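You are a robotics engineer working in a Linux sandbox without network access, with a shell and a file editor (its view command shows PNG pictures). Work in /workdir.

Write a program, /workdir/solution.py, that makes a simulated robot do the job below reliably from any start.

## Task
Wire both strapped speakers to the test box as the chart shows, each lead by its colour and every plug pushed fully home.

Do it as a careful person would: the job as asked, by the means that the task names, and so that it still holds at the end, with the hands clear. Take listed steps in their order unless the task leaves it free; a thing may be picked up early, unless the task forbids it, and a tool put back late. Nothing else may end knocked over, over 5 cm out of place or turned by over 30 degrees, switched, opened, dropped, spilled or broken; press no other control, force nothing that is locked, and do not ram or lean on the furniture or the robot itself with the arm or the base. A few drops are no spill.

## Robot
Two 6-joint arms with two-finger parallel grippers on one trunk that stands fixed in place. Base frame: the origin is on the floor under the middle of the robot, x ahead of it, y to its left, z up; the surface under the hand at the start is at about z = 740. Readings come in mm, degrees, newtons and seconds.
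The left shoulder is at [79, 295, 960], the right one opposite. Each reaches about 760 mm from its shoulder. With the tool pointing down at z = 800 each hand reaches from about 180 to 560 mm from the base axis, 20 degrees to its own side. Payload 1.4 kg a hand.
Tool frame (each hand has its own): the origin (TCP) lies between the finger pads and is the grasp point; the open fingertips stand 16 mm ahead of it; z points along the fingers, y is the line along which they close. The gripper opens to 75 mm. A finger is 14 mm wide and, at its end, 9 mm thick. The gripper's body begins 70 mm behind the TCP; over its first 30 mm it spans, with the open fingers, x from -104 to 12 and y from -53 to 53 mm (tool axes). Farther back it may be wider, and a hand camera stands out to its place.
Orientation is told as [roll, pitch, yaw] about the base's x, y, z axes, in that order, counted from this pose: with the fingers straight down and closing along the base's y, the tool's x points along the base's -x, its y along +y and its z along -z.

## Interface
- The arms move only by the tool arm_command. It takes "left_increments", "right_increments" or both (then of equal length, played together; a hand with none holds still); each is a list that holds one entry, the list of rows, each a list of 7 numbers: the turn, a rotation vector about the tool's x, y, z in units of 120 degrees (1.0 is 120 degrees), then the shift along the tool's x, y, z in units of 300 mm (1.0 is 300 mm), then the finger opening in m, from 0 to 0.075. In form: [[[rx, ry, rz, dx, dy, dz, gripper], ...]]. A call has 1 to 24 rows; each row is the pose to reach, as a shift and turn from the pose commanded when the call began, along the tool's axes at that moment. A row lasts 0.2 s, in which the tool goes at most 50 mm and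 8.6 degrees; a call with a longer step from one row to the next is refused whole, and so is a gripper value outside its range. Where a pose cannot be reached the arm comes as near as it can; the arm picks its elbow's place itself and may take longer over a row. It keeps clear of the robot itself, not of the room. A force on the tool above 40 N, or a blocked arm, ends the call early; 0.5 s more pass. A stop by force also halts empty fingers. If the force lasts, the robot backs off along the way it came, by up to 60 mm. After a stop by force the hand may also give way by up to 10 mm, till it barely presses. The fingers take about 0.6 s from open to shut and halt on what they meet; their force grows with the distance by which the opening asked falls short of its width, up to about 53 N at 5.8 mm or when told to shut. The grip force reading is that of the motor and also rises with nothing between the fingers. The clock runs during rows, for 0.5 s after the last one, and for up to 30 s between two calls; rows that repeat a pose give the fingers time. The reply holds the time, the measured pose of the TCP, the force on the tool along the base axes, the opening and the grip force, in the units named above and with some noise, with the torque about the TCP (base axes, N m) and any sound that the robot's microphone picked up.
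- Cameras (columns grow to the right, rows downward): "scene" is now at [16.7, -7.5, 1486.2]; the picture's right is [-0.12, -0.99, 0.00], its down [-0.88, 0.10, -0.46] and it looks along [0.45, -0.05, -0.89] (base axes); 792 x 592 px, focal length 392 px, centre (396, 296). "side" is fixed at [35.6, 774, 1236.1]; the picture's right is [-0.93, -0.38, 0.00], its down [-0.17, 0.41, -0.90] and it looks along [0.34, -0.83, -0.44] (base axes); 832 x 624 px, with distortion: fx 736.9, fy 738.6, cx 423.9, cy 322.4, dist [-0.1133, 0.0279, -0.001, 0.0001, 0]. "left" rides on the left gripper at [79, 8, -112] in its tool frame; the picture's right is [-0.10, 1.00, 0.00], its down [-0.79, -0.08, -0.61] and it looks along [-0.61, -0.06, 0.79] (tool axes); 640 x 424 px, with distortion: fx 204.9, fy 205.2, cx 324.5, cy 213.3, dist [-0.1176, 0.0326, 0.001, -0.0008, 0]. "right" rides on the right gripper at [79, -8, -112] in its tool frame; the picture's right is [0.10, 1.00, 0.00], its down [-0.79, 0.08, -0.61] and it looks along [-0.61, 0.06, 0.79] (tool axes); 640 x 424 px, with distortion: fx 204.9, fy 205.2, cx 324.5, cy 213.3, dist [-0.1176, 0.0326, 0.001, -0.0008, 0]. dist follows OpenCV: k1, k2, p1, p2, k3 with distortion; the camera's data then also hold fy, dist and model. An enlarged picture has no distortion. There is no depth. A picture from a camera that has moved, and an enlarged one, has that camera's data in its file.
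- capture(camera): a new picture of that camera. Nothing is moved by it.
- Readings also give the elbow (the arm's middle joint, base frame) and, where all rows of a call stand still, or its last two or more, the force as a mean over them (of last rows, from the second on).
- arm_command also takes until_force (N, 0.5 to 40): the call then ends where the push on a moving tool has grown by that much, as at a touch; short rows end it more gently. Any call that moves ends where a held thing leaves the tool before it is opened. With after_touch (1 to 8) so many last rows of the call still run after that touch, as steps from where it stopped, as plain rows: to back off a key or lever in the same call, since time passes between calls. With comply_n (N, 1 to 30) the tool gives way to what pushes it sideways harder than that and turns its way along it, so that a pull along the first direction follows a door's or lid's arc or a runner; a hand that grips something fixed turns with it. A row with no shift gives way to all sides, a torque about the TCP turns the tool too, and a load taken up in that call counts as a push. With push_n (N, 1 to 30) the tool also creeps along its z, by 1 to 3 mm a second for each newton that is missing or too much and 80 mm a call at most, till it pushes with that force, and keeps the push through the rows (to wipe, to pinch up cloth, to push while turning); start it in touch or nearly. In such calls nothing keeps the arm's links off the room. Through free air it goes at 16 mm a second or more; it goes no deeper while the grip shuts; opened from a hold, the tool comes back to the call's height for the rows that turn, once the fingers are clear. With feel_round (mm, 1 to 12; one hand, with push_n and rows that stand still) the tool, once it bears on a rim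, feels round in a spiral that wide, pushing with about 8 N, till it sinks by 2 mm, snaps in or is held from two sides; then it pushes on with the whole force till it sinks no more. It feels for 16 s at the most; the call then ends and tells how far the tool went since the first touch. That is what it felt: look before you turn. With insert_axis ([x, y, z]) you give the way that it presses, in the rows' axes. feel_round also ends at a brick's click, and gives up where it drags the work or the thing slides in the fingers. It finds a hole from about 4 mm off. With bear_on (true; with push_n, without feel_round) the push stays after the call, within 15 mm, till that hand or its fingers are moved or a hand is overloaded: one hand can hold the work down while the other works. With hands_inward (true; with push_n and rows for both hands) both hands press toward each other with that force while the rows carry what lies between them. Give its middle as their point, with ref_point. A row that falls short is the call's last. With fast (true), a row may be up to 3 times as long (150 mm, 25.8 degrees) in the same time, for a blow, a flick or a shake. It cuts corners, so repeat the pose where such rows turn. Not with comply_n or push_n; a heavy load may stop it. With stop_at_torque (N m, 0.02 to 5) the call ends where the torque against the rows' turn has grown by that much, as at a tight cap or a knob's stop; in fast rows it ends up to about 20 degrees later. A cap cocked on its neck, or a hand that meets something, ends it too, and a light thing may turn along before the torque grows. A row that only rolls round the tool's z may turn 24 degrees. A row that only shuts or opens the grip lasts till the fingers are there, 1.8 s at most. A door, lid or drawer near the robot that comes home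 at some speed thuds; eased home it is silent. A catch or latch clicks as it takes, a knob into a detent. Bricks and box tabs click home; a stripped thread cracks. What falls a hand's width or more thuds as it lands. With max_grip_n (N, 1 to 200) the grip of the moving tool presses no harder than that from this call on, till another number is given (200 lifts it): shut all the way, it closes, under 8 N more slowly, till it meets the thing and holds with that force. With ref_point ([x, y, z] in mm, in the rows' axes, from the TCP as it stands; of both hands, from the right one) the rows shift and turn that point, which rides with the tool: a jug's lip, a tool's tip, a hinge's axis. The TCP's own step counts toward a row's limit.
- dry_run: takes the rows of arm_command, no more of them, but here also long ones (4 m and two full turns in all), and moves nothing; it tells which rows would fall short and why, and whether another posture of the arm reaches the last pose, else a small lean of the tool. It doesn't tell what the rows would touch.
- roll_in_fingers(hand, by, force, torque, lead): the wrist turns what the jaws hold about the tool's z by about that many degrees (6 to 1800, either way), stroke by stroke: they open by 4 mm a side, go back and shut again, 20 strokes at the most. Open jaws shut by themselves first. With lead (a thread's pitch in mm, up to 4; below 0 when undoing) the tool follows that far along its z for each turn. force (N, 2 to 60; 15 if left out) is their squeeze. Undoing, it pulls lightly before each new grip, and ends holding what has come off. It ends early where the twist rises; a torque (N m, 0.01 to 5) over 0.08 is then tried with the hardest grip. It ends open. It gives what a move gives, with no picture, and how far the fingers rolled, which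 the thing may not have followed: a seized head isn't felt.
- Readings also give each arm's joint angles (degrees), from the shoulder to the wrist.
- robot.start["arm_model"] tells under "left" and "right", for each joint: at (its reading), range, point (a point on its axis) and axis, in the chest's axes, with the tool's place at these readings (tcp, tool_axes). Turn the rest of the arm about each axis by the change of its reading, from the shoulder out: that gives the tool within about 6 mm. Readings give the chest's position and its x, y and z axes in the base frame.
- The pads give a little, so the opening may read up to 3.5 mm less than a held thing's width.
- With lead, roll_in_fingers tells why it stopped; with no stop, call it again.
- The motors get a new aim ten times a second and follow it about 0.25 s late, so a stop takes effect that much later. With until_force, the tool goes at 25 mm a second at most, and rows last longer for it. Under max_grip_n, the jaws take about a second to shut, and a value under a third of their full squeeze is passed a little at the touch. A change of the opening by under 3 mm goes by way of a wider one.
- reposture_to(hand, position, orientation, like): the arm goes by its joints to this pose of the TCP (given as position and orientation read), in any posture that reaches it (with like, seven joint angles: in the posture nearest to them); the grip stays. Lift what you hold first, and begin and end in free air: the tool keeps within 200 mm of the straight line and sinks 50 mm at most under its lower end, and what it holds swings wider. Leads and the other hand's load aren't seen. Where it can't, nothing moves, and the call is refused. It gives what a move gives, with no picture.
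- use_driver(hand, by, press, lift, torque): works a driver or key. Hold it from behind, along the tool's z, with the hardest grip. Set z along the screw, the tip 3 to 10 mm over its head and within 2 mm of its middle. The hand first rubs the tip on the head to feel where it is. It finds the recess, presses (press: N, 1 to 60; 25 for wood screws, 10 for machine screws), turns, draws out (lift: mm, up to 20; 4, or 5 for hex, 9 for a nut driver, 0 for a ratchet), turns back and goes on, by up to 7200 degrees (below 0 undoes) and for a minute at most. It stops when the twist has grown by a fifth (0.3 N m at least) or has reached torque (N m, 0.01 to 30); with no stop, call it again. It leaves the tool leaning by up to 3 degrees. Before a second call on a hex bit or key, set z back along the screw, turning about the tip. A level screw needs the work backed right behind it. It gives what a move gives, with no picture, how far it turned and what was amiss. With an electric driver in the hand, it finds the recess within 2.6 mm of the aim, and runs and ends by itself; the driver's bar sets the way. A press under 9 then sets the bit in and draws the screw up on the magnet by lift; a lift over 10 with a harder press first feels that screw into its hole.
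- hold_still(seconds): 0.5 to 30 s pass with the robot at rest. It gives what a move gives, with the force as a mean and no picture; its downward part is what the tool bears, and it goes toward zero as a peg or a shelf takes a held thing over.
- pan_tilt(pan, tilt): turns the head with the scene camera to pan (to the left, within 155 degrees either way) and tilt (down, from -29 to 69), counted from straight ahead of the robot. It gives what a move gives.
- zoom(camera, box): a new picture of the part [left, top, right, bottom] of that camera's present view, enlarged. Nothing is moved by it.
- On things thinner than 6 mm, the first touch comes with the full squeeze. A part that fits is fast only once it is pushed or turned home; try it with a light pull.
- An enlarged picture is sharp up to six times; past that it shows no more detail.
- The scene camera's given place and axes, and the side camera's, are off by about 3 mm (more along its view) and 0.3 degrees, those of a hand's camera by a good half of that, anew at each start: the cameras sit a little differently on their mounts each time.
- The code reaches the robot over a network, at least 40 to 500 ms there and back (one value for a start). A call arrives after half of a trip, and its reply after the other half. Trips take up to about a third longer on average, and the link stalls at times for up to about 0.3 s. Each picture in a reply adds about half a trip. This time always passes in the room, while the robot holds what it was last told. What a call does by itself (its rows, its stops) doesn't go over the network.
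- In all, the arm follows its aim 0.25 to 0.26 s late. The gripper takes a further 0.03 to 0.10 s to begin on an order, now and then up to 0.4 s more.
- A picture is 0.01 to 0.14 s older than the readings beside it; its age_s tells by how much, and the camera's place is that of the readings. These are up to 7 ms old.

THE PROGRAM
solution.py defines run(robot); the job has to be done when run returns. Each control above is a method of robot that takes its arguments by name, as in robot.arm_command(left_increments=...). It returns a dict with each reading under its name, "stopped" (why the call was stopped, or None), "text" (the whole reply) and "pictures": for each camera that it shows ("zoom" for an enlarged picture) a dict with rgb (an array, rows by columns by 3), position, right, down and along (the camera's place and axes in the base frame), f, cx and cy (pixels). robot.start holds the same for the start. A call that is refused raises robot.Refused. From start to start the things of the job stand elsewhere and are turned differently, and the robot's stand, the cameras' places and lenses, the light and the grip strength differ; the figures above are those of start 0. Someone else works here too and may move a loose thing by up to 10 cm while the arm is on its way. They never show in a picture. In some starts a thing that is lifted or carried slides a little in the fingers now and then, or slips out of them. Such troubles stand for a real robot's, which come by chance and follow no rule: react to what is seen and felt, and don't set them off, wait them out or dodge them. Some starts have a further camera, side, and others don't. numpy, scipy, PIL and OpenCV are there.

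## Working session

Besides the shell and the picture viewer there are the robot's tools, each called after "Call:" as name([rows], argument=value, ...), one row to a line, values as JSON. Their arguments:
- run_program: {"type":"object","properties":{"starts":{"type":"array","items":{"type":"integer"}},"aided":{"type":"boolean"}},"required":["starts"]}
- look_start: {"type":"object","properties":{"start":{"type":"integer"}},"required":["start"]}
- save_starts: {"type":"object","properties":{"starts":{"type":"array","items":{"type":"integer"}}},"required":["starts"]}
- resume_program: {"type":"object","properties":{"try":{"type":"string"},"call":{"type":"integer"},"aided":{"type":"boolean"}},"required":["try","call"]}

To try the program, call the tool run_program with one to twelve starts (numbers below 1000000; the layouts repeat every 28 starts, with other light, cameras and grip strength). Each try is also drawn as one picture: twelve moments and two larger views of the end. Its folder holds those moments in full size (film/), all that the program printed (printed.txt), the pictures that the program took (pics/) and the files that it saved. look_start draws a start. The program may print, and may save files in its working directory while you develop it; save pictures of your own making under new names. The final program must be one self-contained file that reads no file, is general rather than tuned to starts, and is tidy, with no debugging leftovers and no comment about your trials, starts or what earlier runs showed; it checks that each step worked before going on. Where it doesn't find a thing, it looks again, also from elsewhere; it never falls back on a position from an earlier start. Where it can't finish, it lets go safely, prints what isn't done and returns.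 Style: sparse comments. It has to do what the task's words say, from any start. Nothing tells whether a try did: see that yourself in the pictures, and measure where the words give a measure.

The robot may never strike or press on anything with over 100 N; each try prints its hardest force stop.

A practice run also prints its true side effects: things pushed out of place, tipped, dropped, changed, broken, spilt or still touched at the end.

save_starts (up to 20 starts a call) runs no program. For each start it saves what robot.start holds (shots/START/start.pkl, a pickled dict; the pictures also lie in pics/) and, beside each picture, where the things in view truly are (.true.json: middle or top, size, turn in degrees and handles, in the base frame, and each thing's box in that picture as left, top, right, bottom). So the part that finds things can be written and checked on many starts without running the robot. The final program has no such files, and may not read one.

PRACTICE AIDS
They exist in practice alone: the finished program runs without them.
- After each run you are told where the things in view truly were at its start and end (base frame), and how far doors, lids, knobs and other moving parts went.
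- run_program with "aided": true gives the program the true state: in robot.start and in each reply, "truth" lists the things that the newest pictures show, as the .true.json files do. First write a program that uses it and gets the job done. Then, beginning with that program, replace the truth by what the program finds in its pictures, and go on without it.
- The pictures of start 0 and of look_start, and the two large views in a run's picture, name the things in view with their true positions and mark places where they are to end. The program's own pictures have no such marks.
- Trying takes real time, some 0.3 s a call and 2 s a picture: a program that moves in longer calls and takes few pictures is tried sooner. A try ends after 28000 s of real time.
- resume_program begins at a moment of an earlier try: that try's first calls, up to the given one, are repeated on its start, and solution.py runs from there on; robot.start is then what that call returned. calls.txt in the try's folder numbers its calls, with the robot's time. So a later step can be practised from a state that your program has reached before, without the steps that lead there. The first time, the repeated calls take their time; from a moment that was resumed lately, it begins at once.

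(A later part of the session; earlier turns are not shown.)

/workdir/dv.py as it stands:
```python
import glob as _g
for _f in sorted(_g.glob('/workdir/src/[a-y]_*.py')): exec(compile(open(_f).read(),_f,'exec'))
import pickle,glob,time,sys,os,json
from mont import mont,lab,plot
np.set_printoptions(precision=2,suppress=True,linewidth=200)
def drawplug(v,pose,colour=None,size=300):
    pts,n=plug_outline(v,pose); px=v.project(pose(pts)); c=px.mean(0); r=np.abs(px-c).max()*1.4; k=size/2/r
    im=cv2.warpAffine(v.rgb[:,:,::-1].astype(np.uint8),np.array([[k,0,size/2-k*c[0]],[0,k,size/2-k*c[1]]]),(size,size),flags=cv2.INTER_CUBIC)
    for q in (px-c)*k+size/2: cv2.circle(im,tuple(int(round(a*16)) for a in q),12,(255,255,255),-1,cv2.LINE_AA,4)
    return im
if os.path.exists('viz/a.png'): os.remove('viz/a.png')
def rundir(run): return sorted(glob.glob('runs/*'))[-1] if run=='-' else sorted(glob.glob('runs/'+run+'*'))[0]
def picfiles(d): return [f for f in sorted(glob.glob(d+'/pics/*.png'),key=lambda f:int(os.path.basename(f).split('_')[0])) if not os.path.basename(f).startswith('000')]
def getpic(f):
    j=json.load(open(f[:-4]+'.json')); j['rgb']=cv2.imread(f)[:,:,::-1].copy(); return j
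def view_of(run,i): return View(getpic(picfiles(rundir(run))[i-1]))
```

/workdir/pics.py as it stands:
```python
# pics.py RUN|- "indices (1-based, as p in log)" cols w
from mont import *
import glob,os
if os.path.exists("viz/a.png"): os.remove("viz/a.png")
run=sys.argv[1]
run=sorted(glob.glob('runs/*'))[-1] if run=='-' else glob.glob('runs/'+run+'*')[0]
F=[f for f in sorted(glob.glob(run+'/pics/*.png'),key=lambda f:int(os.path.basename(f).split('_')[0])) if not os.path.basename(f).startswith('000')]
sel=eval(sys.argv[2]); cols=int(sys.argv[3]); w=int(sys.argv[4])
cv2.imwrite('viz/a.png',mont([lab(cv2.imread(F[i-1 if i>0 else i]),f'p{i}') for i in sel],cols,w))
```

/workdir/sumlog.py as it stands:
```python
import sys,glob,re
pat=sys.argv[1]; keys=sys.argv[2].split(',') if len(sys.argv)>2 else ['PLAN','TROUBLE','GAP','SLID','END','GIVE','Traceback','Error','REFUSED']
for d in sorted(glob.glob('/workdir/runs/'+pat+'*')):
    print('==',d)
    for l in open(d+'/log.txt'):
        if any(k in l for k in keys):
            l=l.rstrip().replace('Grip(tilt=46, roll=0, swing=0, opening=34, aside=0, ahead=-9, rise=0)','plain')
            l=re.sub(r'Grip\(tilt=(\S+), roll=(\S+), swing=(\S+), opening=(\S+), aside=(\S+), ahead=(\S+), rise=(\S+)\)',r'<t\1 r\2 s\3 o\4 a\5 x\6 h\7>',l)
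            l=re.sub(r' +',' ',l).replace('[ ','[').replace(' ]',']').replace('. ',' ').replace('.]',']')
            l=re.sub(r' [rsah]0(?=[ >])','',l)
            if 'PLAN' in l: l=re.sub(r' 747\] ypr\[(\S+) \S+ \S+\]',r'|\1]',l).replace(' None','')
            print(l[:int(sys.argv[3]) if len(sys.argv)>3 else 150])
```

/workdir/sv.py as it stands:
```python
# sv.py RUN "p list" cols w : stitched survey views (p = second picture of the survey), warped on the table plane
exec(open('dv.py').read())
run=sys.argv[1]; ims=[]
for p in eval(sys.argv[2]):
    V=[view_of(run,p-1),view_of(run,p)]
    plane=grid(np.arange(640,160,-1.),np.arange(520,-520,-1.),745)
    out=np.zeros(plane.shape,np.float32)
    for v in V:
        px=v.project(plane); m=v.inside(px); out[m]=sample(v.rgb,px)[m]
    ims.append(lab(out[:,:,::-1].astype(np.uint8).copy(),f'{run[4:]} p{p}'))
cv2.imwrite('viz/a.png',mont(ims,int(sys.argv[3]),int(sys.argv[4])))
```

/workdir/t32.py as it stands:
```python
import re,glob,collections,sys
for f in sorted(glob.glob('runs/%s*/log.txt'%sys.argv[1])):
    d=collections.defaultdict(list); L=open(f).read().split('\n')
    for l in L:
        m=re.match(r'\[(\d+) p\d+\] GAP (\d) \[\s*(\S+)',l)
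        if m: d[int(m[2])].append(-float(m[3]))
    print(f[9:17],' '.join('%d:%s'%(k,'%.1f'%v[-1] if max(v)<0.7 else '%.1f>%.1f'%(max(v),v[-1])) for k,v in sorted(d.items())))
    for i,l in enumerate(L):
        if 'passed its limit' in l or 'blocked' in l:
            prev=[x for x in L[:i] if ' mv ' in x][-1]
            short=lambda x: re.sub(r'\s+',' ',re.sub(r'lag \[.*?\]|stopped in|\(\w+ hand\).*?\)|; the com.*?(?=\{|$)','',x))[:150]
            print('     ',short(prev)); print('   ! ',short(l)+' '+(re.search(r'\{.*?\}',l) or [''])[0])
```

View /workdir/viz/a.png

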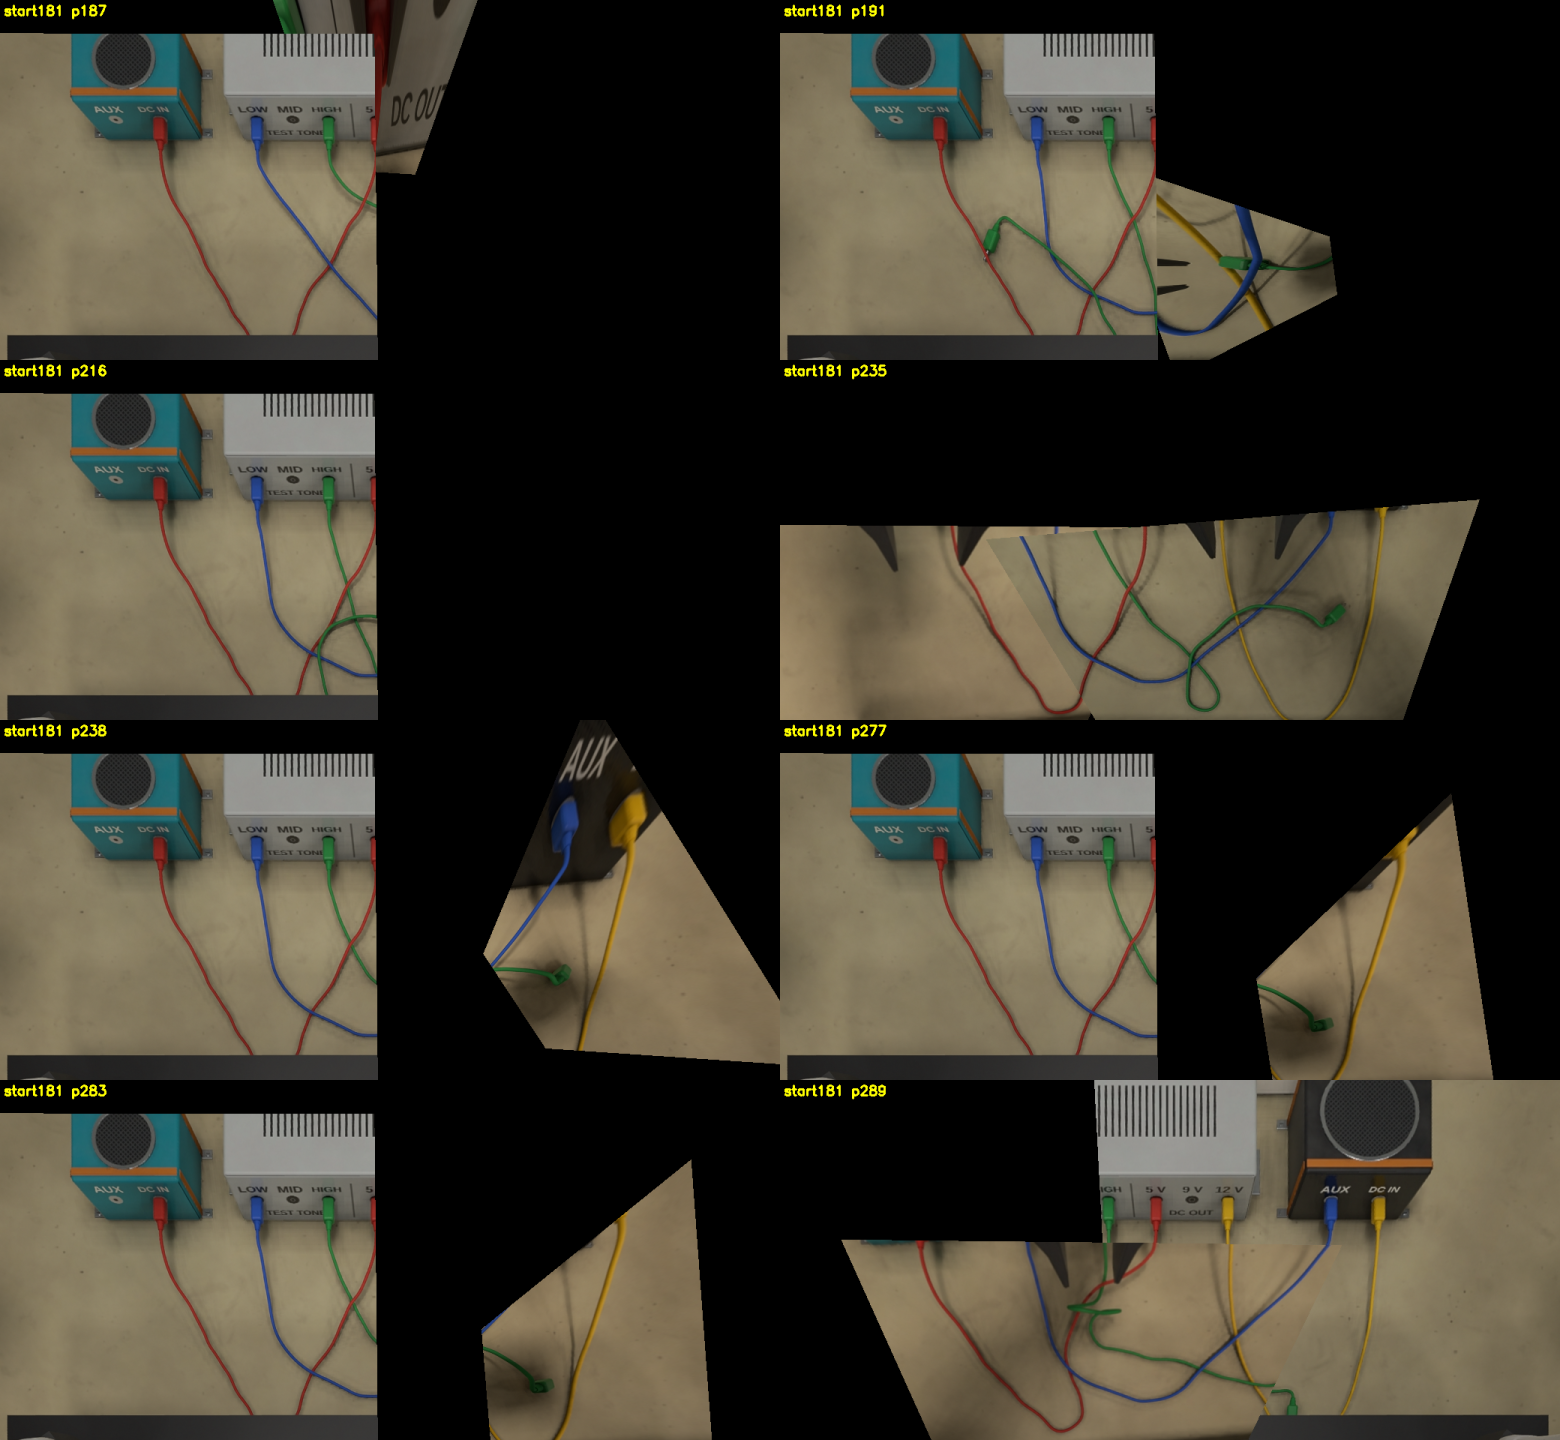

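```bash
cd /workdir && python sv.py 028_start181 "[188,199,208,217,225,253,284,288]" 2 780; python sumlog.py 028_start181 SURVEY,option,way 130 | sed -n '/^\[8[6-9][0-9]/,$p' | head -40
```

```text
[861 p188] SURVEY seated [1, 2, 4, 5, 7, 8, 9] home [1, 2, 4, 5, 7, 8, 9] g(295,-108|81)
[862 p188] way 1.64 <t46 o13 x-52 h0.0> right
[867 p188] option green [294.9 -107.6 747] ypr[80.7 0 0] 2.78 0.00 1.19 None [369.4 260 747] ypr[60 -0 0]
[895 p192] SURVEY seated [1, 2, 4, 5, 7, 8, 9] home [1, 2, 4, 5, 7, 8, 9] g(318,238|162)
[896 p192] way 2.73 <t23 s180 o25 x-9> left
[898 p192] option green [318 238 747] ypr[161.9 0 0] 1.36 0.00 4.25 None [249.4 220 747] ypr[90 -0 0]
[924 p199] SURVEY seated [1, 2, 4, 5, 7, 8, 9] home [1, 2, 4, 5, 7, 8, 9] g(243,222|99)
[925 p199] way 1.68 <t46 o25 x-9 h5> right
[928 p199] option green [242.9 221.6 747] ypr[98.8 -0 0] 2.38 0.00 0.76 None [324.4 200 747] ypr[45 -0 0]
[959 p208] SURVEY seated [1, 2, 4, 5, 7, 8, 9] home [1, 2, 4, 5, 7, 8, 9] g(335,198|102)
[960 p208] way 1.42 <t23 r-9 o34 x-2> right
[966 p208] option green [334.6 198 747] ypr[102.5 -0 0] 1.01 0.00 1.74 None [294.4 -20 747] ypr[-60 -0 0]
[1000 p217] SURVEY seated [1, 2, 4, 5, 7, 8, 9] home [1, 2, 4, 5, 7, 8, 9] g(303,-23|-38)
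[1001 p217] way 0.78 <t23 o34 x-2> left
[1004 p217] option green [302.9 -23.4 747] ypr[-38 -0 -0] 1.46 0.00 0.40 None [294.4 -160 747] ypr[-60 -0 0]
[1034 p225] SURVEY seated [1, 2, 4, 5, 7, 8, 9] home [1, 2, 4, 5, 7, 8, 9] g(294,-161|-47)
[1036 p225] way 0.78 <t23 o34 x-2> left
[1039 p225] option green [293.6 -161.4 747] ypr[-46.9 -0 0] 1.60 0.00 0.45 None [309.4 -220 747] ypr[-90 -0 0]
[1068 p232] SURVEY seated [1, 2, 4, 5, 7, 8, 9] home [1, 2, 4, 5, 7, 8, 9]
[1084 p236] SURVEY seated [1, 2, 4, 5, 7, 8, 9] home [1, 2, 4, 5, 7, 8, 9] g(306,-212|-56)
[1085 p236] way 2.1 <t46 o34 x-2> left
[1091 p236] option green [305.8 -211.8 747] ypr[-56.2 -0 -0] 1.42 0.00 1.09 None [249.4 -200 747] ypr[-90 -0 0]
[1098 p239] SURVEY seated [1, 2, 4, 5, 7, 8, 9] home [1, 2, 4, 5, 7, 8, 9] g(311,-217|-47)
[1099 p239] way 1.09 <t46 o34 x-9 h5> left
[1099 p239] option green [310.6 -217.4 747] ypr[-47 -0 0] 1.85 0.00 0.43 0 None
[1106 p242] SURVEY seated [1, 2, 4, 5, 7, 8, 9] home [1, 2, 4, 5, 7, 8, 9] g(311,-217|-47)
[1107 p242] way 1.45 <t46 o34 x7> left
[1113 p242] option green [310.6 -217.4 747] ypr[-47 -0 0] 2.35 0.00 0.76 None [369.4 -120 747] ypr[-15 -0 0]
[1141 p249] SURVEY seated [1, 2, 4, 5, 7, 8, 9] home [1, 2, 4, 5, 7, 8, 9]
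[1157 p253] SURVEY seated [1, 2, 4, 5, 7, 8, 9] home [1, 2, 4, 5, 7, 8, 9] g(367,-116|-33)
[1158 p253] way 3.65 <t23 o25 x-2 h5> left
[1161 p253] option green [367.3 -116.1 747] ypr[-33.4 -0 -0] 0.57 0.00 1.66 None [309.4 -220 747] ypr[-75 -0 0]
[1191 p260] SURVEY seated [1, 2, 4, 5, 7, 8, 9] home [1, 2, 4, 5, 7, 8, 9]
[1207 p264] SURVEY seated [1, 2, 4, 5, 7, 8, 9] home [1, 2, 4, 5, 7, 8, 9] g(303,-212|-54)
[1208 p264] way 3.06 <t23 o34 x-2> left
[1214 p264] option green [302.6 -212.3 747] ypr[-53.9 -0 -0] 2.47 0.00 1.47 None [249.4 -200 747] ypr[-90 -0 0]
[1242 p271] SURVEY seated [1, 2, 4, 5, 7, 8, 9] home [1, 2, 4, 5, 7, 8, 9]
[1258 p275] SURVEY seated [1, 2, 4, 5, 7, 8, 9] home [1, 2, 4, 5, 7, 8, 9] g(243,-188|-81)
[1259 p275] way 1.42 <t46 o34 x-2> left
[1262 p275] option green [242.8 -188.3 747] ypr[-80.7 -0 -0] 2.32 0.00 1.31 None [324.4 -220 747] ypr[-45 -0 0]
```

View /workdir/viz/a.png

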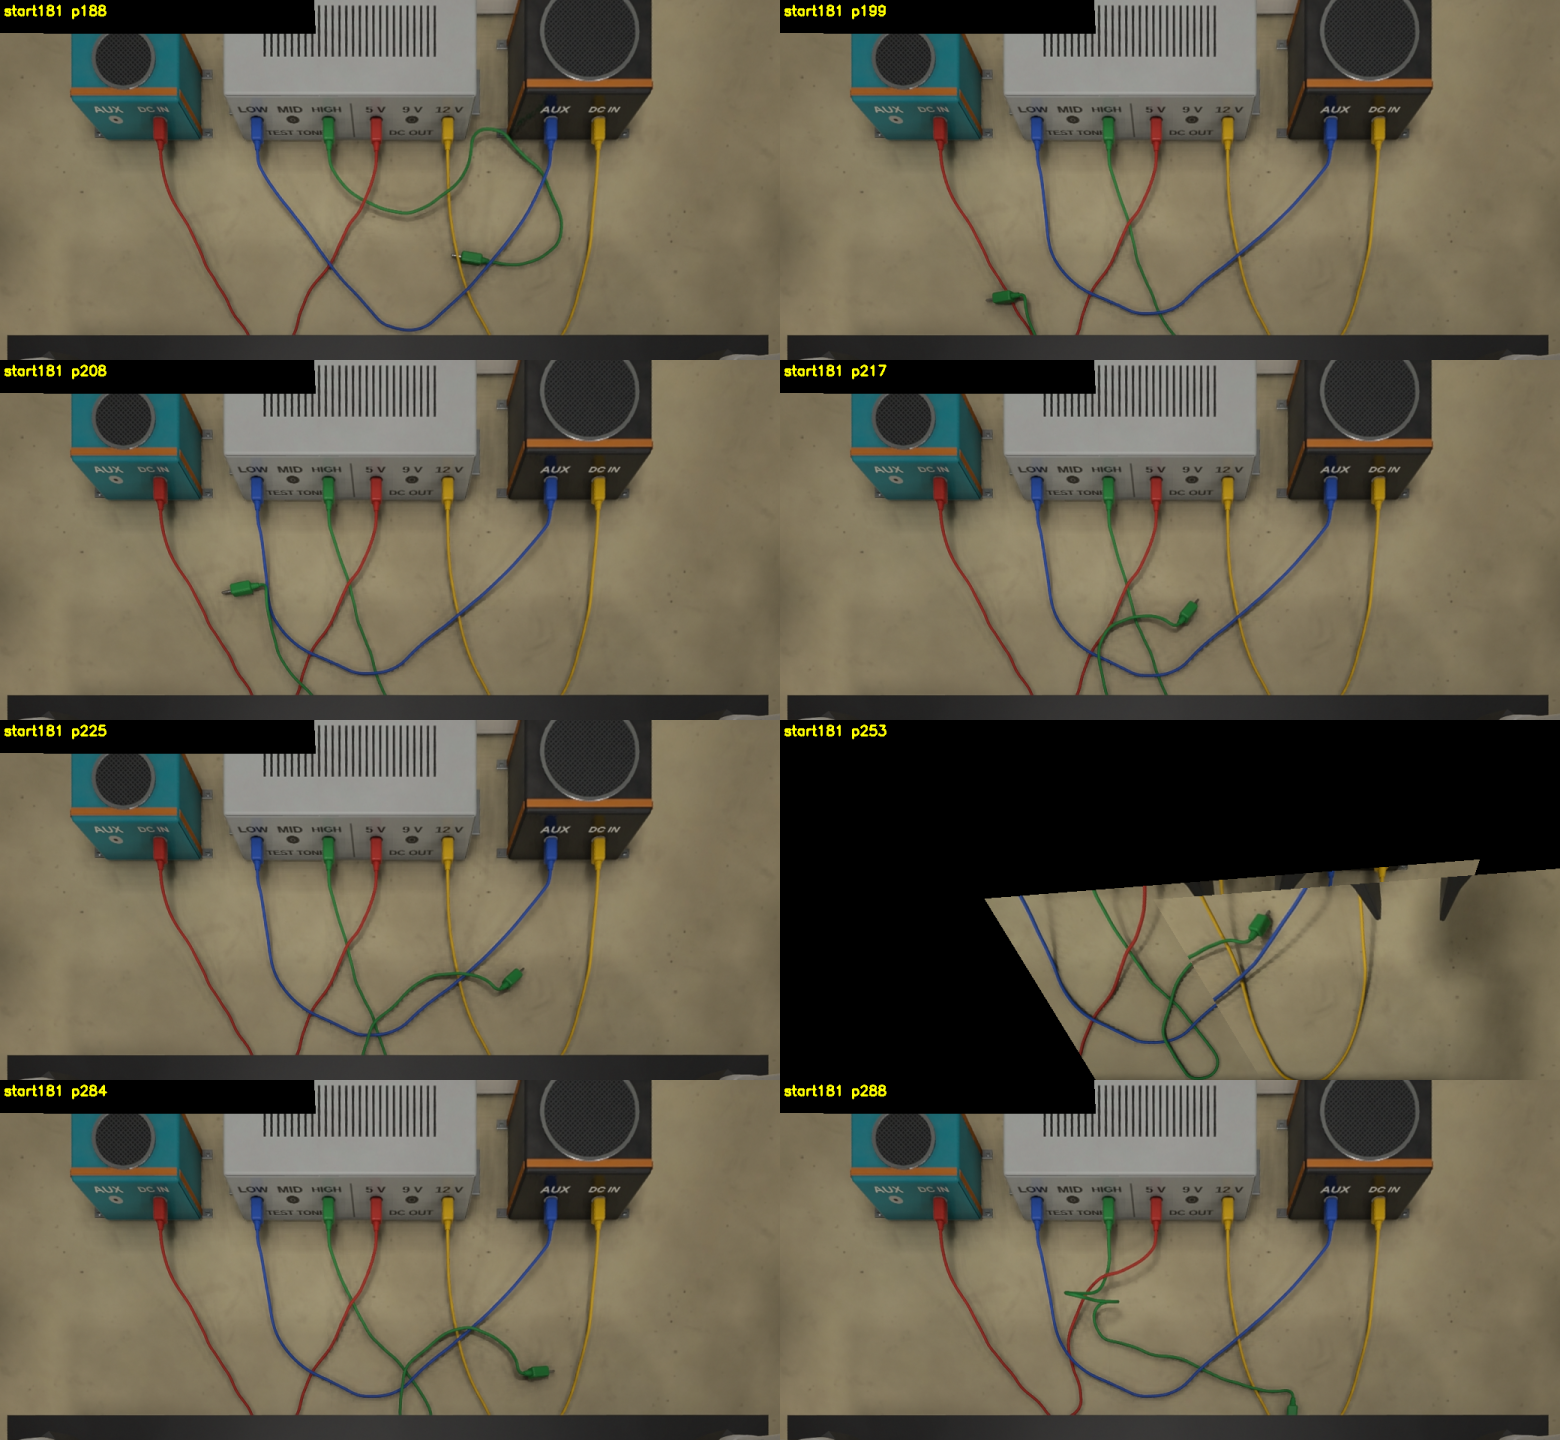

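```bash
cd /workdir && python sumlog.py 028_start177 PLAN,TROUBLE,GAP,END 120 | grep -v -E "GAP . \[ ?-?0\.[0-6]" ; python t32.py 028_start177 | cut -c1-150; python sumlog.py 028_start171 PLAN,TROUBLE,GAP,END 120 | grep -v -E "GAP . \[ ?-?0\.[0-6]" | head -50
```

```text
== /workdir/runs/028_start177
[56 p14] PLAN yellow [493.7 -118.4|128] right <t0 o34 x7> [406.8 -160|30]
[89 p21] PLAN yellow [458.4 -145.3|125.6] right <t0 o34 x-2> [436.8 -100|90]
[121 p30] PLAN yellow [433.6 -103.2|109] right plain 9
[169 p43] PLAN blue [460.9 -15.1|-62.4] left plain 2
[217 p57] GAP 2 [-3.3 0.6 0.1] ypr[-0.4 -2 4.8] 0.97
[240 p62] PLAN red [371.1 -6.6|-120.2] left plain 1
[286 p75] PLAN yellow [370.5 -134.6|99.7] right plain 7
[394 p96] PLAN blue [422.6 -34.7|-63.4] left plain [466.8 0|-45]
[426 p104] PLAN blue [469.6 6.3|-41.7] right plain 8
[514 p124] PLAN green [343.1 -207.4|51.2] right plain 4
[565 p137] PLAN red [345.1 -20.6|-144.3] left <t23 o34 x-2> [346.8 -80|-75]
[598 p144] PLAN red [352.5 -73.8|-110.4] left <t46 o34 x7> [391.8 -180|-90]
[626 p151] PLAN red [393.4 -147.3|-97] left <t46 o34 x-9 h5> 5
[698 p167] PLAN green [310.1 -159.1|-24.3] right <t23 o34 x-2> [436.8 -160|-15]
[727 p174] PLAN green [437.8 -157.8|-26.6] left plain 0
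[795 p192] GAP 0 [-0.8 -0.2 -0] ypr[0.5 -0.8 2.2] 1.0
[796 p193] GAP 1 [-2 -1 -0.1] ypr[4 -1.8 4.1] 0.96
[798 p195] GAP 4 [0 -0.2 0] ypr[0.9 -0.4 -0.3] 0.97
[800 p197] GAP 7 [-2.4 -0 0] ypr[0.2 -1.8 -3.8] 0.95
[802 p199] GAP 9 [-0.8 0.1 -0] ypr[-1.1 -1.9 -2] 0.94
[805 p202] GAP 0 [-0.8 -0.2 -0] ypr[0.6 -0.7 2.3] 1.0
[834 p210] GAP 1 [-2 -1 -0.1] ypr[4 -1.9 4.1] 0.95
[861 p216] GAP 1 [0 0.2 -0] ypr[0.4 -1.6 5.1] 1.0
[862 p217] GAP 7 [-2.4 -0.1 0] ypr[0.2 -1.7 -3.8] 0.96
[889 p224] GAP 9 [-0.8 0.1 -0] ypr[-1.1 -1.8 -1.9] 0.94
[923 p234] GAP 1 [0 0.2 -0] ypr[0.4 -1.6 5.1] 1.0
[929 p240] END real 1106 cpu 62 sim None
start177 0:0.8>-0.2 1:2.0>-0.0 2:3.3>0.2 4:-0.2 5:0.2 7:2.4>0.6 8:-0.3 9:0.8>0.1
      [326 p86] mv r [ 527.2 -174.8 801. ] ypr[ 0. 41.5 -0.9] F [-26.2, -1.1, 6.9] w 12.6 {'push_n': 14, 'insert_axis': [-0.5048554291159227, 0.038382
   !  [327 p86] mv r [ 522.8 -174.7 800.4] ypr[ 0.7 40.2 -1.2] F [-0.1, -0.9, -0.9] w 12.7 row 9 {'push_n': 16, 'insert_axis': [-0.43251049872457165, 
      [348 p90] mv r [ 527.2 -174.5 801.2] ypr[ 0.1 41.7 -1.2] F [-31.1, -4.3, 6.0] w 12.6 {'push_n': 14, 'insert_axis': [-0.4986357820442025, 0.04300
   !  [349 p90] mv r [ 522.7 -174.5 800.3] ypr[ 0.9 40.2 -1.7] F [-0.2, -0.1, -1.6] w 12.7 row 14 {'push_n': 16, 'insert_axis': [-0.4261730462243538, 
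      [365 p92] mv r [ 527.1 -174.9 800.9] ypr[-0. 41. -0.6] F [-30.9, -3.1, 6.1] w 12.6 {'push_n': 14, 'insert_axis': [-0.5027442596956488, 0.0404155
   !  [366 p92] mv r [ 522.2 -175. 800.1] ypr[ 0.5 39.8 -0.8] F [-2.7, -0.1, -2.8] w 12.7 row 9 {'push_n': 16, 'insert_axis': [-0.42991024775128733, 0
      [664 p161] mv l [527. -80.6 805.6] ypr[-2.7 47.8 3.2] F [-18.5, 4.9, 2.9] w 12.2 {'push_n': 11, 'insert_axis': [-0.540038218877589, -0.043057071
   !  [665 p161] mv l [522.7 -84.2 805.5] ypr[-2.5 46.9 2.8] F [3.9, -6.3, -0.8] w 12.2 row 8 {'push_n': 14, 'insert_axis': [-0.49110363643039806, -0.
== /workdir/runs/028_start171
[58 p15] PLAN yellow [388.2 -122.7|75.6] right plain 9
[106 p27] PLAN blue [388 63.2|-113.5] left <t0 o34 x-2> [370.4 0|-75]
[136 p34] PLAN blue [369.4 -0.3|-92.2] left plain 2
[183 p47] PLAN yellow [346.8 -111|73.7] right plain 7
[233 p59] PLAN blue [347.4 79.3|-112.3] left plain [370.4 -180|0]
[269 p68] PLAN blue [374.2 -177.7|-19.4] right plain 8
[361 p82] PLAN red [229.4 156.6|-101.3] left <t46 o34 x-2> [310.4 160|-75]
[392 p90] PLAN red [308.2 159.4|-75] left plain 1
[455 p104] PLAN green [270.7 -70.2|96.2] right <t46 o20 x-34 h0.0> [355.4 -60|-45]
[490 p108] PLAN green [361 -42.3|1.2] left <t46 o25 x-9> 0
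[539 p121] PLAN green [225.5 -43.8|106.3] right <t46 o34 x7> [280.4 -20|90]
[574 p128] PLAN green [280.3 -20.2|87] right <t46 o34 x-2> [280.4 100|90]
[603 p135] TROUBLE another lead hung on the green plug
[611 p137] PLAN green [279.2 25.7|88.3] right <t46 o13 x-52 h0.0> [280.4 140|90]
[644 p141] PLAN green [253.7 50.3|73.7] right plain 4
[897 p157] PLAN red [182.7 162|-101.1] left <t46 s180 o20 x-34 h0.0> ('TUG', array([233., 464]), array([340., 360., 910]
[1053 p165] PLAN red [181.2 166.3|-107.8] left <t0 o20 x-34 h0.0> ('TUG', array([223., 310]), array([340., 90., 790]))
[1085 p169] PLAN red [207.2 100.4|165.4] right <t46 o34 x-2 h5> [250.4 240|90]
[1090 p170] TROUBLE the right arm was stopped: out of reach
[1105 p172] PLAN red [207.1 100.4|165.3] right <t0 o13 x-76 h0.0> [250.4 140|90]
[1139 p176] PLAN red [246.3 143.6|78.3] right <t46 o25 x-9 h5> 5
[1153 p181] TROUBLE the fingers shut to 16.8 mm, not on the red plug
[1164 p183] PLAN red [245.2 143.1|77.5] right <t46 o20 x-34 h0.0> [265.4 240|75]
[1195 p187] PLAN red [263.7 236.4|68.6] right <t46 o34 x-9 h5> 5
[1248 p202] GAP 5 [-6.1 0.4 0.1] ypr[0.7 -1.8 -3.6] 0.98
[1278 p210] GAP 0 [-0.8 0.1 -0] ypr[0.4 0.8 9.4] 0.71
[1279 p211] GAP 1 [-1 -0.1 -0] ypr[0.8 -1.7 1.7] 1.0
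[1282 p214] GAP 5 [-1.2 0.6 0] ypr[-1.2 -1.2 -3] 0.99
[1283 p215] GAP 7 [-0.8 0.7 -0.1] ypr[-2.8 -0.6 0.7] 0.95
[1285 p217] GAP 9 [-3.7 1.6 -0] ypr[-4.3 -1.7 -2.1] 0.97
[1313 p226] GAP 0 [-1.6 -0.1 -0] ypr[0.6 0.5 9.9] 0.73
[1342 p233] GAP 0 [-1.4 -0.1 -0] ypr[1.1 0.6 11.2] 0.73
[1374 p241] GAP 0 [-1.4 -0.4 -0.1] ypr[0.3 0.4 8.4] 0.55
[1401 p247] GAP 0 [-1.3 -0.4 -0.1] ypr[-0 0.2 7.7] 0.55
[1433 p255] GAP 0 [-1.2 -0.8 -0.1] ypr[-0.9 0.6 6.1] 0.56
[1434 p256] GAP 1 [-1 -0.1 -0] ypr[0.9 -1.8 1.7] 1.0
[1460 p262] GAP 0 [-1.3 -0.8 -0.1] ypr[-0.9 0.5 5.9] 0.57
[1462 p264] GAP 7 [-0.8 0.7 -0.1] ypr[-2.7 -0.6 0.7] 0.98
[1494 p272] GAP 0 [-1.2 -0.8 -0.1] ypr[-0.9 0.4 6.1] 0.57
[1496 p274] GAP 9 [-3.7 1.6 -0] ypr[-4.3 -1.7 -2] 0.97
[1527 p282] GAP 0 [-1.2 -0.8 -0.1] ypr[-0.9 0.4 6] 0.58
[1528 p283] GAP 9 [-0.8 0.3 -0] ypr[-1.2 -1.4 -2.3] 0.95
[1531 p286] GAP 4 [1.5 0.2 0] ypr[0.6 0.6 3.3] 0.77
[1532 p287] GAP 5 [-1.1 0.6 0] ypr[-1.1 -1.3 -3.1] 0.99
[1534 p289] GAP 8 [0.8 0.1 0] ypr[0.3 0.8 -3.6] 0.98
[1535 p290] GAP 9 [-0.8 0.3 -0] ypr[-1.2 -1.4 -2.3] 0.96
[1535 p290] END real 1463 cpu 86 sim None
```

```bash
cd /workdir && python pics.py 028_start171 "[210,226,282,217,214,287]" 3 500; sed -n 1,140p src/c_plug.py
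```

```text
# ---------------------------------------------------------------- plugs

# Hue, its tolerance and the least saturation of each lead's colour.
COLOURS = {"red": (3, 13, 0.45), "yellow": (46, 9, 0.58), "green": (130, 28, 0.34), "blue": (223, 16, 0.42)}
BODY = np.array([14.0, 7.0, 7.0])
BODY_ROUNDING = 3.0
SLEEVE = [(-14.0, 4.4), (-24.0, 2.8)]
AUDIO_PIN, POWER_PIN = 14.0, 10.0
CHART_DOTS = np.array([0, 0.11, 0.25, 0.35, 0.45, 0.55, 0.65, 0.75, 0.89, 1])
CHART_WIDTH = 350.0


def colour_mask(rgb, colour):
    hue, tolerance, saturation = COLOURS[colour]
    hsv = cv2.cvtColor(np.asarray(rgb, np.float32).reshape(-1, 1, 3), cv2.COLOR_RGB2HSV).reshape(rgb.shape)
    return ((np.abs(wrap(hsv[..., 0] - hue)) < tolerance) & (hsv[..., 1] > saturation)
            & (hsv[..., 1] * hsv[..., 2] > 12))


def read_chart(view, distance):
    """The colour of each wired socket, from the chart's row of ten dots."""
    rgb = cv2.GaussianBlur(view.rgb, (0, 0), 1.0)
    width = CHART_WIDTH * view.f[0] / distance
    dots = []
    for colour in COLOURS:
        depth = cv2.distanceTransform(colour_mask(rgb, colour).astype(np.uint8), cv2.DIST_L2, 5)
        peaks = (depth == ndimage.maximum_filter(depth, int(width / 15))) & (abs(depth / width - 0.023) < 0.011)
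        labels, count = ndimage.label(ndimage.binary_dilation(peaks, iterations=3))
        dots += [(c[1], c[0], colour) for c in ndimage.center_of_mass(peaks, labels, range(1, count + 1))]
    dots.sort()
    places = np.array([dot[:2] for dot in dots])
    for first, last in itertools.combinations(places, 2):
        misses = np.linalg.norm((first + np.outer(CHART_DOTS, last - first))[:, None] - places, axis=2)
        chart = {i: dots[row.argmin()][2] for i, row in enumerate(misses) if row.min() < 0.025 * width}
        if sorted(chart.values()) == sorted(2 * list(COLOURS)) and all(i in chart for i in np.nonzero(DISC_SIGN > 0)[0]):
            return chart
    return None


def lead_masks(view):
    """For each lead a mask of two layers: where it shows, and where another lead may hide it."""
    rgb = cv2.GaussianBlur(view.rgb, (0, 0), 0.6)
    masks = {colour: colour_mask(rgb, colour).astype(np.uint8) for colour in COLOURS}
    rim = cv2.getStructuringElement(cv2.MORPH_ELLIPSE, (5, 5))
    return {colour: np.dstack([mask, cv2.dilate(sum(masks.values()) - mask, rim) > mask]).astype(np.float32)
            for colour, mask in masks.items()}


def plug_parts():
    """Surface points of a plug's body and of the sleeve behind it; x runs toward the pin."""
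    steps = np.radians(np.arange(0, 91, 15))
    corner = np.array([[np.cos(a), np.sin(a) * np.cos(b), np.sin(a) * np.sin(b)] for a in steps for b in steps])
    corner = BODY - BODY_ROUNDING + BODY_ROUNDING * corner
    body = np.concatenate([corner * signs for signs in itertools.product((1, -1), repeat=3)])
    return body, np.concatenate([np.c_[np.full(20, x), r * circle(20)] for x, r in SLEEVE])


PLUG_PARTS = plug_parts()


def plug_outline(view, pose):
    """Points of the plug that lie on its outline in the view, with the outline's normals."""
    hulls = [ConvexHull(view.project(pose(part))) for part in PLUG_PARTS]
    points, normals = [], []
    for part, hull, other in zip(PLUG_PARTS, hulls, hulls[::-1]):
        loop = np.r_[hull.vertices, hull.vertices[0]]
        run = np.r_[0, np.cumsum(np.linalg.norm(np.diff(hull.points[loop], axis=0), axis=1))]
        at = np.arange(0, run[-1] - 1e-6, hulls[0].area / 120)
        edge = np.searchsorted(run, at, "right") - 1
        share = ((at - run[edge]) / (run[edge + 1] - run[edge]))[:, None]
        places = part[loop[edge]] * (1 - share) + part[loop[edge + 1]] * share
        along = unit(hull.points[loop[edge + 1]] - hull.points[loop[edge]])
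        outside = (view.project(pose(places)) @ other.equations[:, :2].T + other.equations[:, 2]).max(1)
        keep = (outside > hulls[0].area / 100) & (places[:, 0] > SLEEVE[1][0] + 0.5)
        points.append(places[keep])
        normals.append(np.c_[along[:, 1], -along[:, 0]][keep])
    return np.concatenate(points), np.concatenate(normals)


def tint(rgb, colour):
    """How strongly each pixel leans toward a colour: 0 for grey, 1 for the pure hue."""
    pure = cv2.cvtColor(np.float32([[[COLOURS[colour][0], 1, 1]]]), cv2.COLOR_HSV2RGB)[0, 0]
    pure -= pure.mean()
    along = rgb @ pure / (pure @ pure)
    across = np.linalg.norm(rgb - rgb.mean(-1, keepdims=True) - along[..., None] * pure, axis=-1)
    return np.maximum(along - 0.7 * across, 0) / (rgb.max(-1) + 12)


def outline_edges(view, colour, pixels, normals, reach, glare):
    """How far out along each normal the plug's edge lies, and how clear that edge is."""
    steps = np.arange(-reach - 2, reach + 2.01, 0.5)
    lines = pixels[:, None] + steps[:, None] * normals[:, None]
    side = normals[:, None, ::-1] * [1, -1]
    profile = np.mean([sample(view.rgb, lines + k * side) for k in (-1, 0, 1)], 0)
    tints, logs = tint(profile, colour), np.log(profile + 15)
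    inner, outer = tints[:, :-8], tints[:, 8:]
    coloured = (np.clip((inner - outer) / (0.5 * inner + 0.05), 0, 1)
                * np.clip(inner / COLOURS[colour][2] * 4 - 1, 0, 1))
    clear = (np.tanh(np.linalg.norm(logs[:, 6:-2] - logs[:, 2:-6], axis=2) / 0.5)
             * np.maximum(coloured, 0.6 * glare[:, None]) * view.inside(lines[:, 8:]))
    best = (clear * np.exp(-0.5 * (steps[4:-4] / reach) ** 2)).argmax(1)
    found = steps[4:-4][best]
    change = np.linalg.norm(np.diff((profile / 255) ** 2.2, axis=1), axis=2) ** 2 + 1e-12
    between = (steps[1:] + steps[:-1]) / 2
    for _ in range(2):
        weight = change * np.exp(-0.5 * ((between - found[:, None]) / 1.3) ** 2)
        found = (weight * between).sum(1) / weight.sum(1)
    return found, clear[np.arange(len(best)), best]


def fit_plug(view, colour, start, prior, spread, reach=4.0):
    """Fit a plug's outline. spread says how far each of its six freedoms may lie from prior.

    Returns the pose and the share of the outline that was found in place.
    """
    pose = start
    per_mm = view.f[0] / ((pose.p - view.pose.p) @ view.pose.R[:, 2])
    floor = max(0.6, 0.12 * per_mm)
    for span in reach * per_mm * np.array([1, 1, 0.6, 0.4, 0.25, 0.15, 0.1, 0.1]):
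        points, normals = plug_outline(view, pose)
        pixels = view.project(pose(points))
        # Seen at a low angle, the plug's top mirrors what lies ahead and loses its colour.
        eye = unit(pose.inverse()(view.pose.p))
        glare = (points[:, 0] > 0) & (points[:, 2] > BODY[2] - 1) & (0 < eye[2] < 0.35)
        offsets, clear = outline_edges(view, colour, pixels, normals, max(span, 2.0), glare)
        found = clear > 0.08
        if found.sum() < 15:
            return pose, 0.0
        slopes = np.stack([((view.project(pose.nudged(0.05 * e)(points)) - pixels) * normals).sum(1) / 0.05
                           for e in np.eye(6)], 1)[found]
        away = np.r_[(prior.p - pose.p) @ pose.R, turn_vector(pose.R.T @ prior.R)]
        scale = max(span / 3, floor)
        step = np.zeros(6)
        for _ in range(4):
            trust = np.sqrt(clear[found] / (1 + ((offsets[found] - slopes @ step) / scale) ** 2)) / (1.5 * scale)
            step = np.linalg.lstsq(np.r_[slopes * trust[:, None], np.diag(1 / np.array(spread))],
                                   np.r_[offsets[found] * trust, away / spread], rcond=None)[0]
        pose = pose.nudged(step)
    return pose, np.sum(np.abs(offsets[found] - slopes @ step) < 2.2 * floor) / len(points)
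```

View /workdir/viz/a.png

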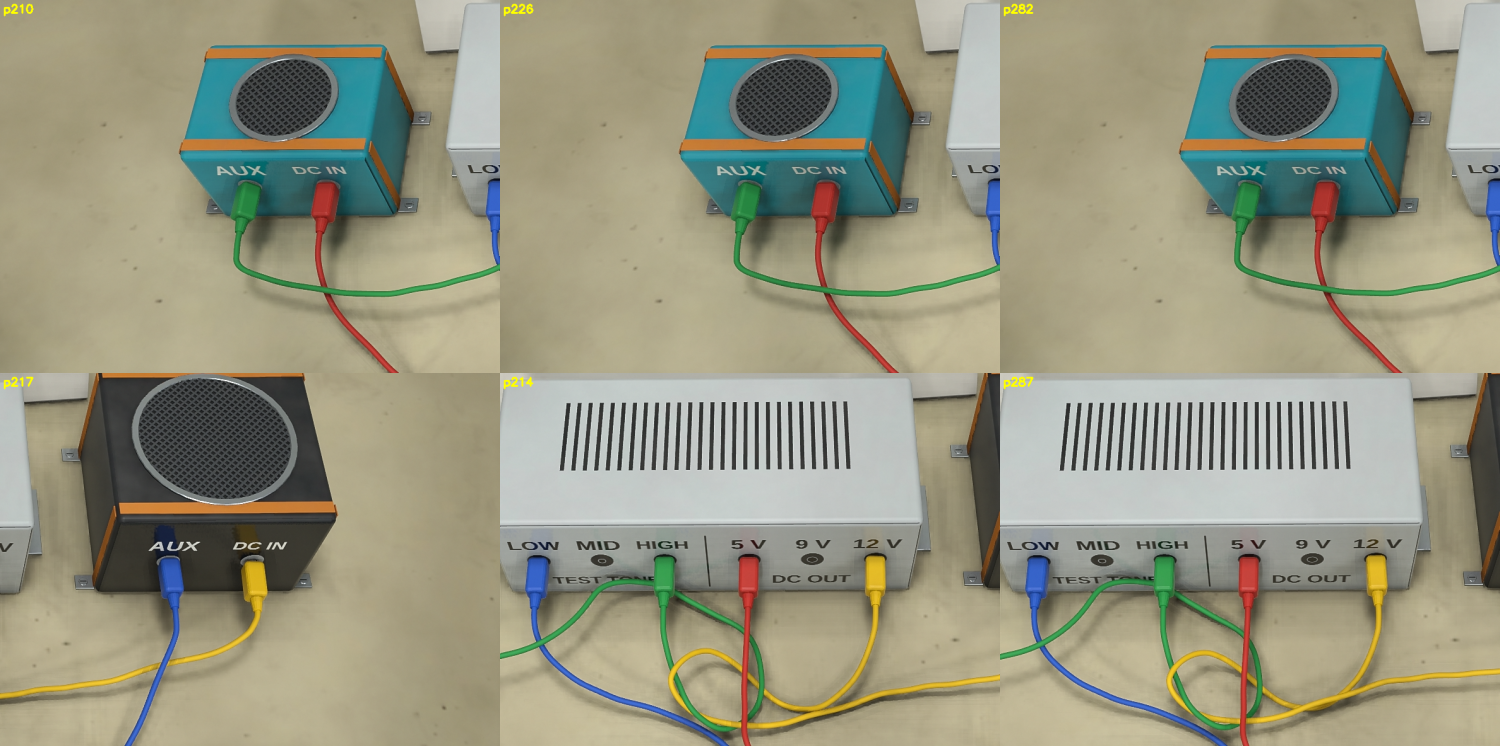

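```bash
cd /workdir && sed -n 140,230p src/c_plug.py; cat t30.py; cat tt.py | head -50
```

```text
def fit_lying(view, colour, start, spread, reach):
    """Fit a plug on the table, where a twisted cord may hold it rolled onto an edge."""
    pose, share = fit_plug(view, colour, start, start, spread, reach)
    if share > 0.8:
        return pose, share
    rolled = [start * Pose(R=frame(0, 0, roll)) for roll in (25, 45, 65)]
    fits = [fit_plug(view, colour, pose, pose, np.add(spread, [0, 0, 0, 5, 0, 0]), reach) for pose in rolled]
    best = max(fits, key=lambda fit: fit[1])
    return best if best[1] > share + 0.12 else (pose, share)


def plug_likeness(view, mask, centres, axes):
    """How like a plug the mask looks at each centre, from 0 to 1."""
    def shares(points):
        return np.moveaxis(sample(mask, view.project(centres[:, None] + points @ axes.T)).mean(1), -1, 0)

    across = np.linalg.svd(((centres.mean(0) - view.pose.p) @ axes)[None])[2][1:]
    flat = PLUG_PARTS[0] @ across.T
    hull = ConvexHull(flat)
    rays = circle(20) @ np.linalg.cholesky(np.cov(flat.T)).T
    rim = rays * (-hull.equations[:, 2] / np.maximum(rays @ hull.equations[:, :2].T, 1e-9)).min(1)[:, None]
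    body = shares(np.r_[rim - 1.8 * unit(rim), 0.4 * rim[::4]] @ across)
    around = shares((rim + 2.2 * unit(rim)) @ across)
    sleeve = shares(np.r_[grid([-16, -19, -22], [-2, 2], 0).reshape(-1, 3), grid([-25, -28, -31], 0, 0)])
    return ((body[0] + 0.8 * body[1]) ** 2 * np.minimum(body[0] / 0.55, 1) * (1 - 0.7 * around[0])
            * (0.3 + 0.7 * sleeve[0] + 0.45 * sleeve[1]))


def level_plugs(view, mask, xs, ys, z=TABLE_Z + BODY[2], yaws=range(0, 360, 10)):
    """Likeness and pose of each plug that lies level at height z, the likeliest first."""
    plane = grid(xs, ys, z)
    pixels = view.project(plane)
    own, hidden = np.moveaxis(sample(mask, pixels) * view.inside(pixels)[..., None], -1, 0)
    depth = cv2.distanceTransform(np.pad(own + hidden > 0.5, 1).astype(np.uint8), cv2.DIST_L2, 5)[1:-1, 1:-1]
    labels, count = ndimage.label((depth > 4.0) & (ndimage.uniform_filter(own, 15) > 0.35))
    plugs = []
    for label in np.argsort(-np.bincount(labels.ravel())[1:])[:10] + 1:
        centres = plane[labels == label]
        centres = centres[::1 + len(centres) // 700]
        scores = np.array([plug_likeness(view, mask, centres, frame(yaw)) for yaw in yaws])
        for _ in range(2):
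            way, place = np.unravel_index(scores.argmax(), scores.shape)
            if scores[way, place] > 0.3:
                plugs.append((scores[way, place], Pose(centres[place], frame(yaws[way]))))
            scores[:, np.linalg.norm(centres - centres[place], axis=1) < 13] = 0
    return sorted(plugs, key=lambda plug: -plug[0])


def fit_cord(view, mask, place):
    """The pose of a cord where it runs nearest to place, or None."""
    poses = [place * Pose([0, y, 0], frame(yaw)) for y in np.arange(-9, 9.1, 0.5) for yaw in range(-20, 21, 5)]
    strip = grid(np.arange(-8, 9, 2), [-4, -1.7, 0, 1.7, 4], -2)
    shares = sample(mask[..., 0], view.project(np.array([pose(strip) for pose in poses]))).mean(1)
    scores = shares @ [-0.3, 0.33, 0.33, 0.33, -0.3] - np.array([place.gap(pose) for pose in poses]) @ [0.025, 0.003]
    note('cord', pstr(place.inverse() * poses[scores.argmax()]), scores.max().round(2))  #dev
    return poses[scores.argmax()] if scores.max() > 0.3 else None


def snared(view, colour, plug):
    """Whether another lead crosses a held plug where the fingers are."""
    across = np.arange(-6, 6.1)
    return sample(lead_masks(view)[colour][..., 1], view.project(plug(grid(-8, across, across)))).mean() > 0.08


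def draped(view, plug):
    """Whether a cord hangs over a held plug's pin: it then shows, near and thick, on both sides."""
    angles = np.radians(np.linspace(55, 115, 60))
    arcs = np.array([plug(np.c_[np.full(60, 16), side * radius * np.sin(angles), -radius * np.cos(angles)])
                     for side in (1, -1) for radius in (27, 33)])
    return any(sample(mask[..., 0], view.project(arcs)).mean(1).min() > 0.05 for mask in lead_masks(view).values())


class Track:
    """A level plug's pose from several sightings, each of which tells little along its line of sight."""

    def __init__(self, pose):
        self.pose, self.doubt = pose, np.diag([6.0, 6.0, 2.5]) ** 2

    def add(self, view, seen):
        ray = unit(seen.p - view.pose.p)
        gain = self.doubt @ np.linalg.inv(self.doubt + 0.3 * np.eye(3) + 25 * np.outer(ray, ray))
        self.pose = Pose(self.pose.p + gain @ (seen.p - self.pose.p), frame(heading(seen.R[:, 0])))
        self.doubt += 0.5 * np.eye(3) - gain @ self.doubt


__name__='x'
exec(open('t17.py').read())
for a in sys.argv[1:]:
    run,k=a.split(':'); J=job(run,int(k)); t=time.time(); p=J.choose() or J.plan_for_lost()
    if p: print('  ->',p.colour,pstr(p.plug),p.arm.side,p.grip,p.socket,p.spot and pstr(p.spot),p.tug and (p.handle([-34,0,0]).round(),p.tug.p),'%.0fs'%(time.time()-t))
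exec(open('dv.py').read())
exec(open('/tmp/c.py').read())
MOUNT={'l':Pose([79,8,-112],Rotation.from_matrix(np.array([[-0.10,1,0],[-.79,-.08,-.61],[-.61,-.06,.79]]).T).as_matrix()),'r':Pose([79,-8,-112],Rotation.from_matrix(np.array([[0.10,1,0],[-.79,.08,-.61],[-.61,.06,.79]]).T).as_matrix())}
G=Pose([-10*38/35,0,10.5],tool(0,38)); ims=[]
for i,sd,c in [(i,'l','blue') for i in (12,14,16,18,22,25)]+[(i,'r','yellow') for i in (35,37,39,41,45,48)]:
    v=view_of('010',i); v.pose=G*MOUNT[sd]
    q,sh=fit_plug(v,c,Pose(),Pose(),[5,3,5,1,8,1],3)
    print(i,q.p,Rotation.from_matrix(q.R).as_euler('ZYX',degrees=True)*[1,-1,1],round(sh,2),'tip',q([26,0,0])); ims.append(lab(drawplug(v,q,size=400),i))
cv2.imwrite('viz/a.png',mont(ims,6,320))
```

```bash
cd /workdir && cat t17.py; cat dv.py
```

```text
exec(open('dv.py').read())
import re
def note(*a): print(*a)
def pstr(P): return '(%.0f,%.0f|%.0f)'%(*P.p[:2],heading(P.R[:,0]))
class Fake:
    def __init__(s,n): s.start=pickle.load(open(f'shots/{n}/start.pkl','rb'))
    def dry_run(s,**k): return {'text':''}
def bench_of(run):
    l=[l for l in open(rundir(run)+'/log.txt') if '] bench' in l][0]
    a=[np.array(x.split(),float) for x in re.findall(r'\[([-\d\. ]+)\]',l.split('bench')[1])]
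    return Bench(Pose(a[0],frame(a[1][0])),a[2]), (a[3] if len(a)>3 else np.zeros(3))
def job(run,k,least=0.5):
    J=Wiring(Fake(0)); J.bench,e=bench_of(run)
    J.chart={0: 'green', 1: 'red', 2: 'blue', 4: 'green', 5: 'red', 7: 'yellow', 8: 'blue', 9: 'yellow'}
    J.served={i:J.servers(i) for i in J.chart}
    V=[view_of(run,k-1),view_of(run,k)]
    for v in V: v.pose=v.pose.shifted(e)
    J.head=V[0]; t=time.time(); J.survey(V,least); J.V=V
    return J
if __name__=='__main__':
  for a in sys.argv[1:]:
    run,k=a.split(':'); J=job(run,int(k),0.3); t=time.time(); p=J.choose()
    if p: print('  ->',p.colour,pstr(p.plug),p.arm.side,p.grip,p.socket,p.spot and pstr(p.spot),'%.0fs'%(time.time()-t))
import glob as _g
for _f in sorted(_g.glob('/workdir/src/[a-y]_*.py')): exec(compile(open(_f).read(),_f,'exec'))
import pickle,glob,time,sys,os,json
from mont import mont,lab,plot
np.set_printoptions(precision=2,suppress=True,linewidth=200)
def drawplug(v,pose,colour=None,size=300):
    pts,n=plug_outline(v,pose); px=v.project(pose(pts)); c=px.mean(0); r=np.abs(px-c).max()*1.4; k=size/2/r
    im=cv2.warpAffine(v.rgb[:,:,::-1].astype(np.uint8),np.array([[k,0,size/2-k*c[0]],[0,k,size/2-k*c[1]]]),(size,size),flags=cv2.INTER_CUBIC)
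    for q in (px-c)*k+size/2: cv2.circle(im,tuple(int(round(a*16)) for a in q),12,(255,255,255),-1,cv2.LINE_AA,4)
    return im
if os.path.exists('viz/a.png'): os.remove('viz/a.png')
def rundir(run): return sorted(glob.glob('runs/*'))[-1] if run=='-' else sorted(glob.glob('runs/'+run+'*'))[0]
def picfiles(d): return [f for f in sorted(glob.glob(d+'/pics/*.png'),key=lambda f:int(os.path.basename(f).split('_')[0])) if not os.path.basename(f).startswith('000')]
def getpic(f):
    j=json.load(open(f[:-4]+'.json')); j['rgb']=cv2.imread(f)[:,:,::-1].copy(); return j
def view_of(run,i): return View(getpic(picfiles(rundir(run))[i-1]))
```

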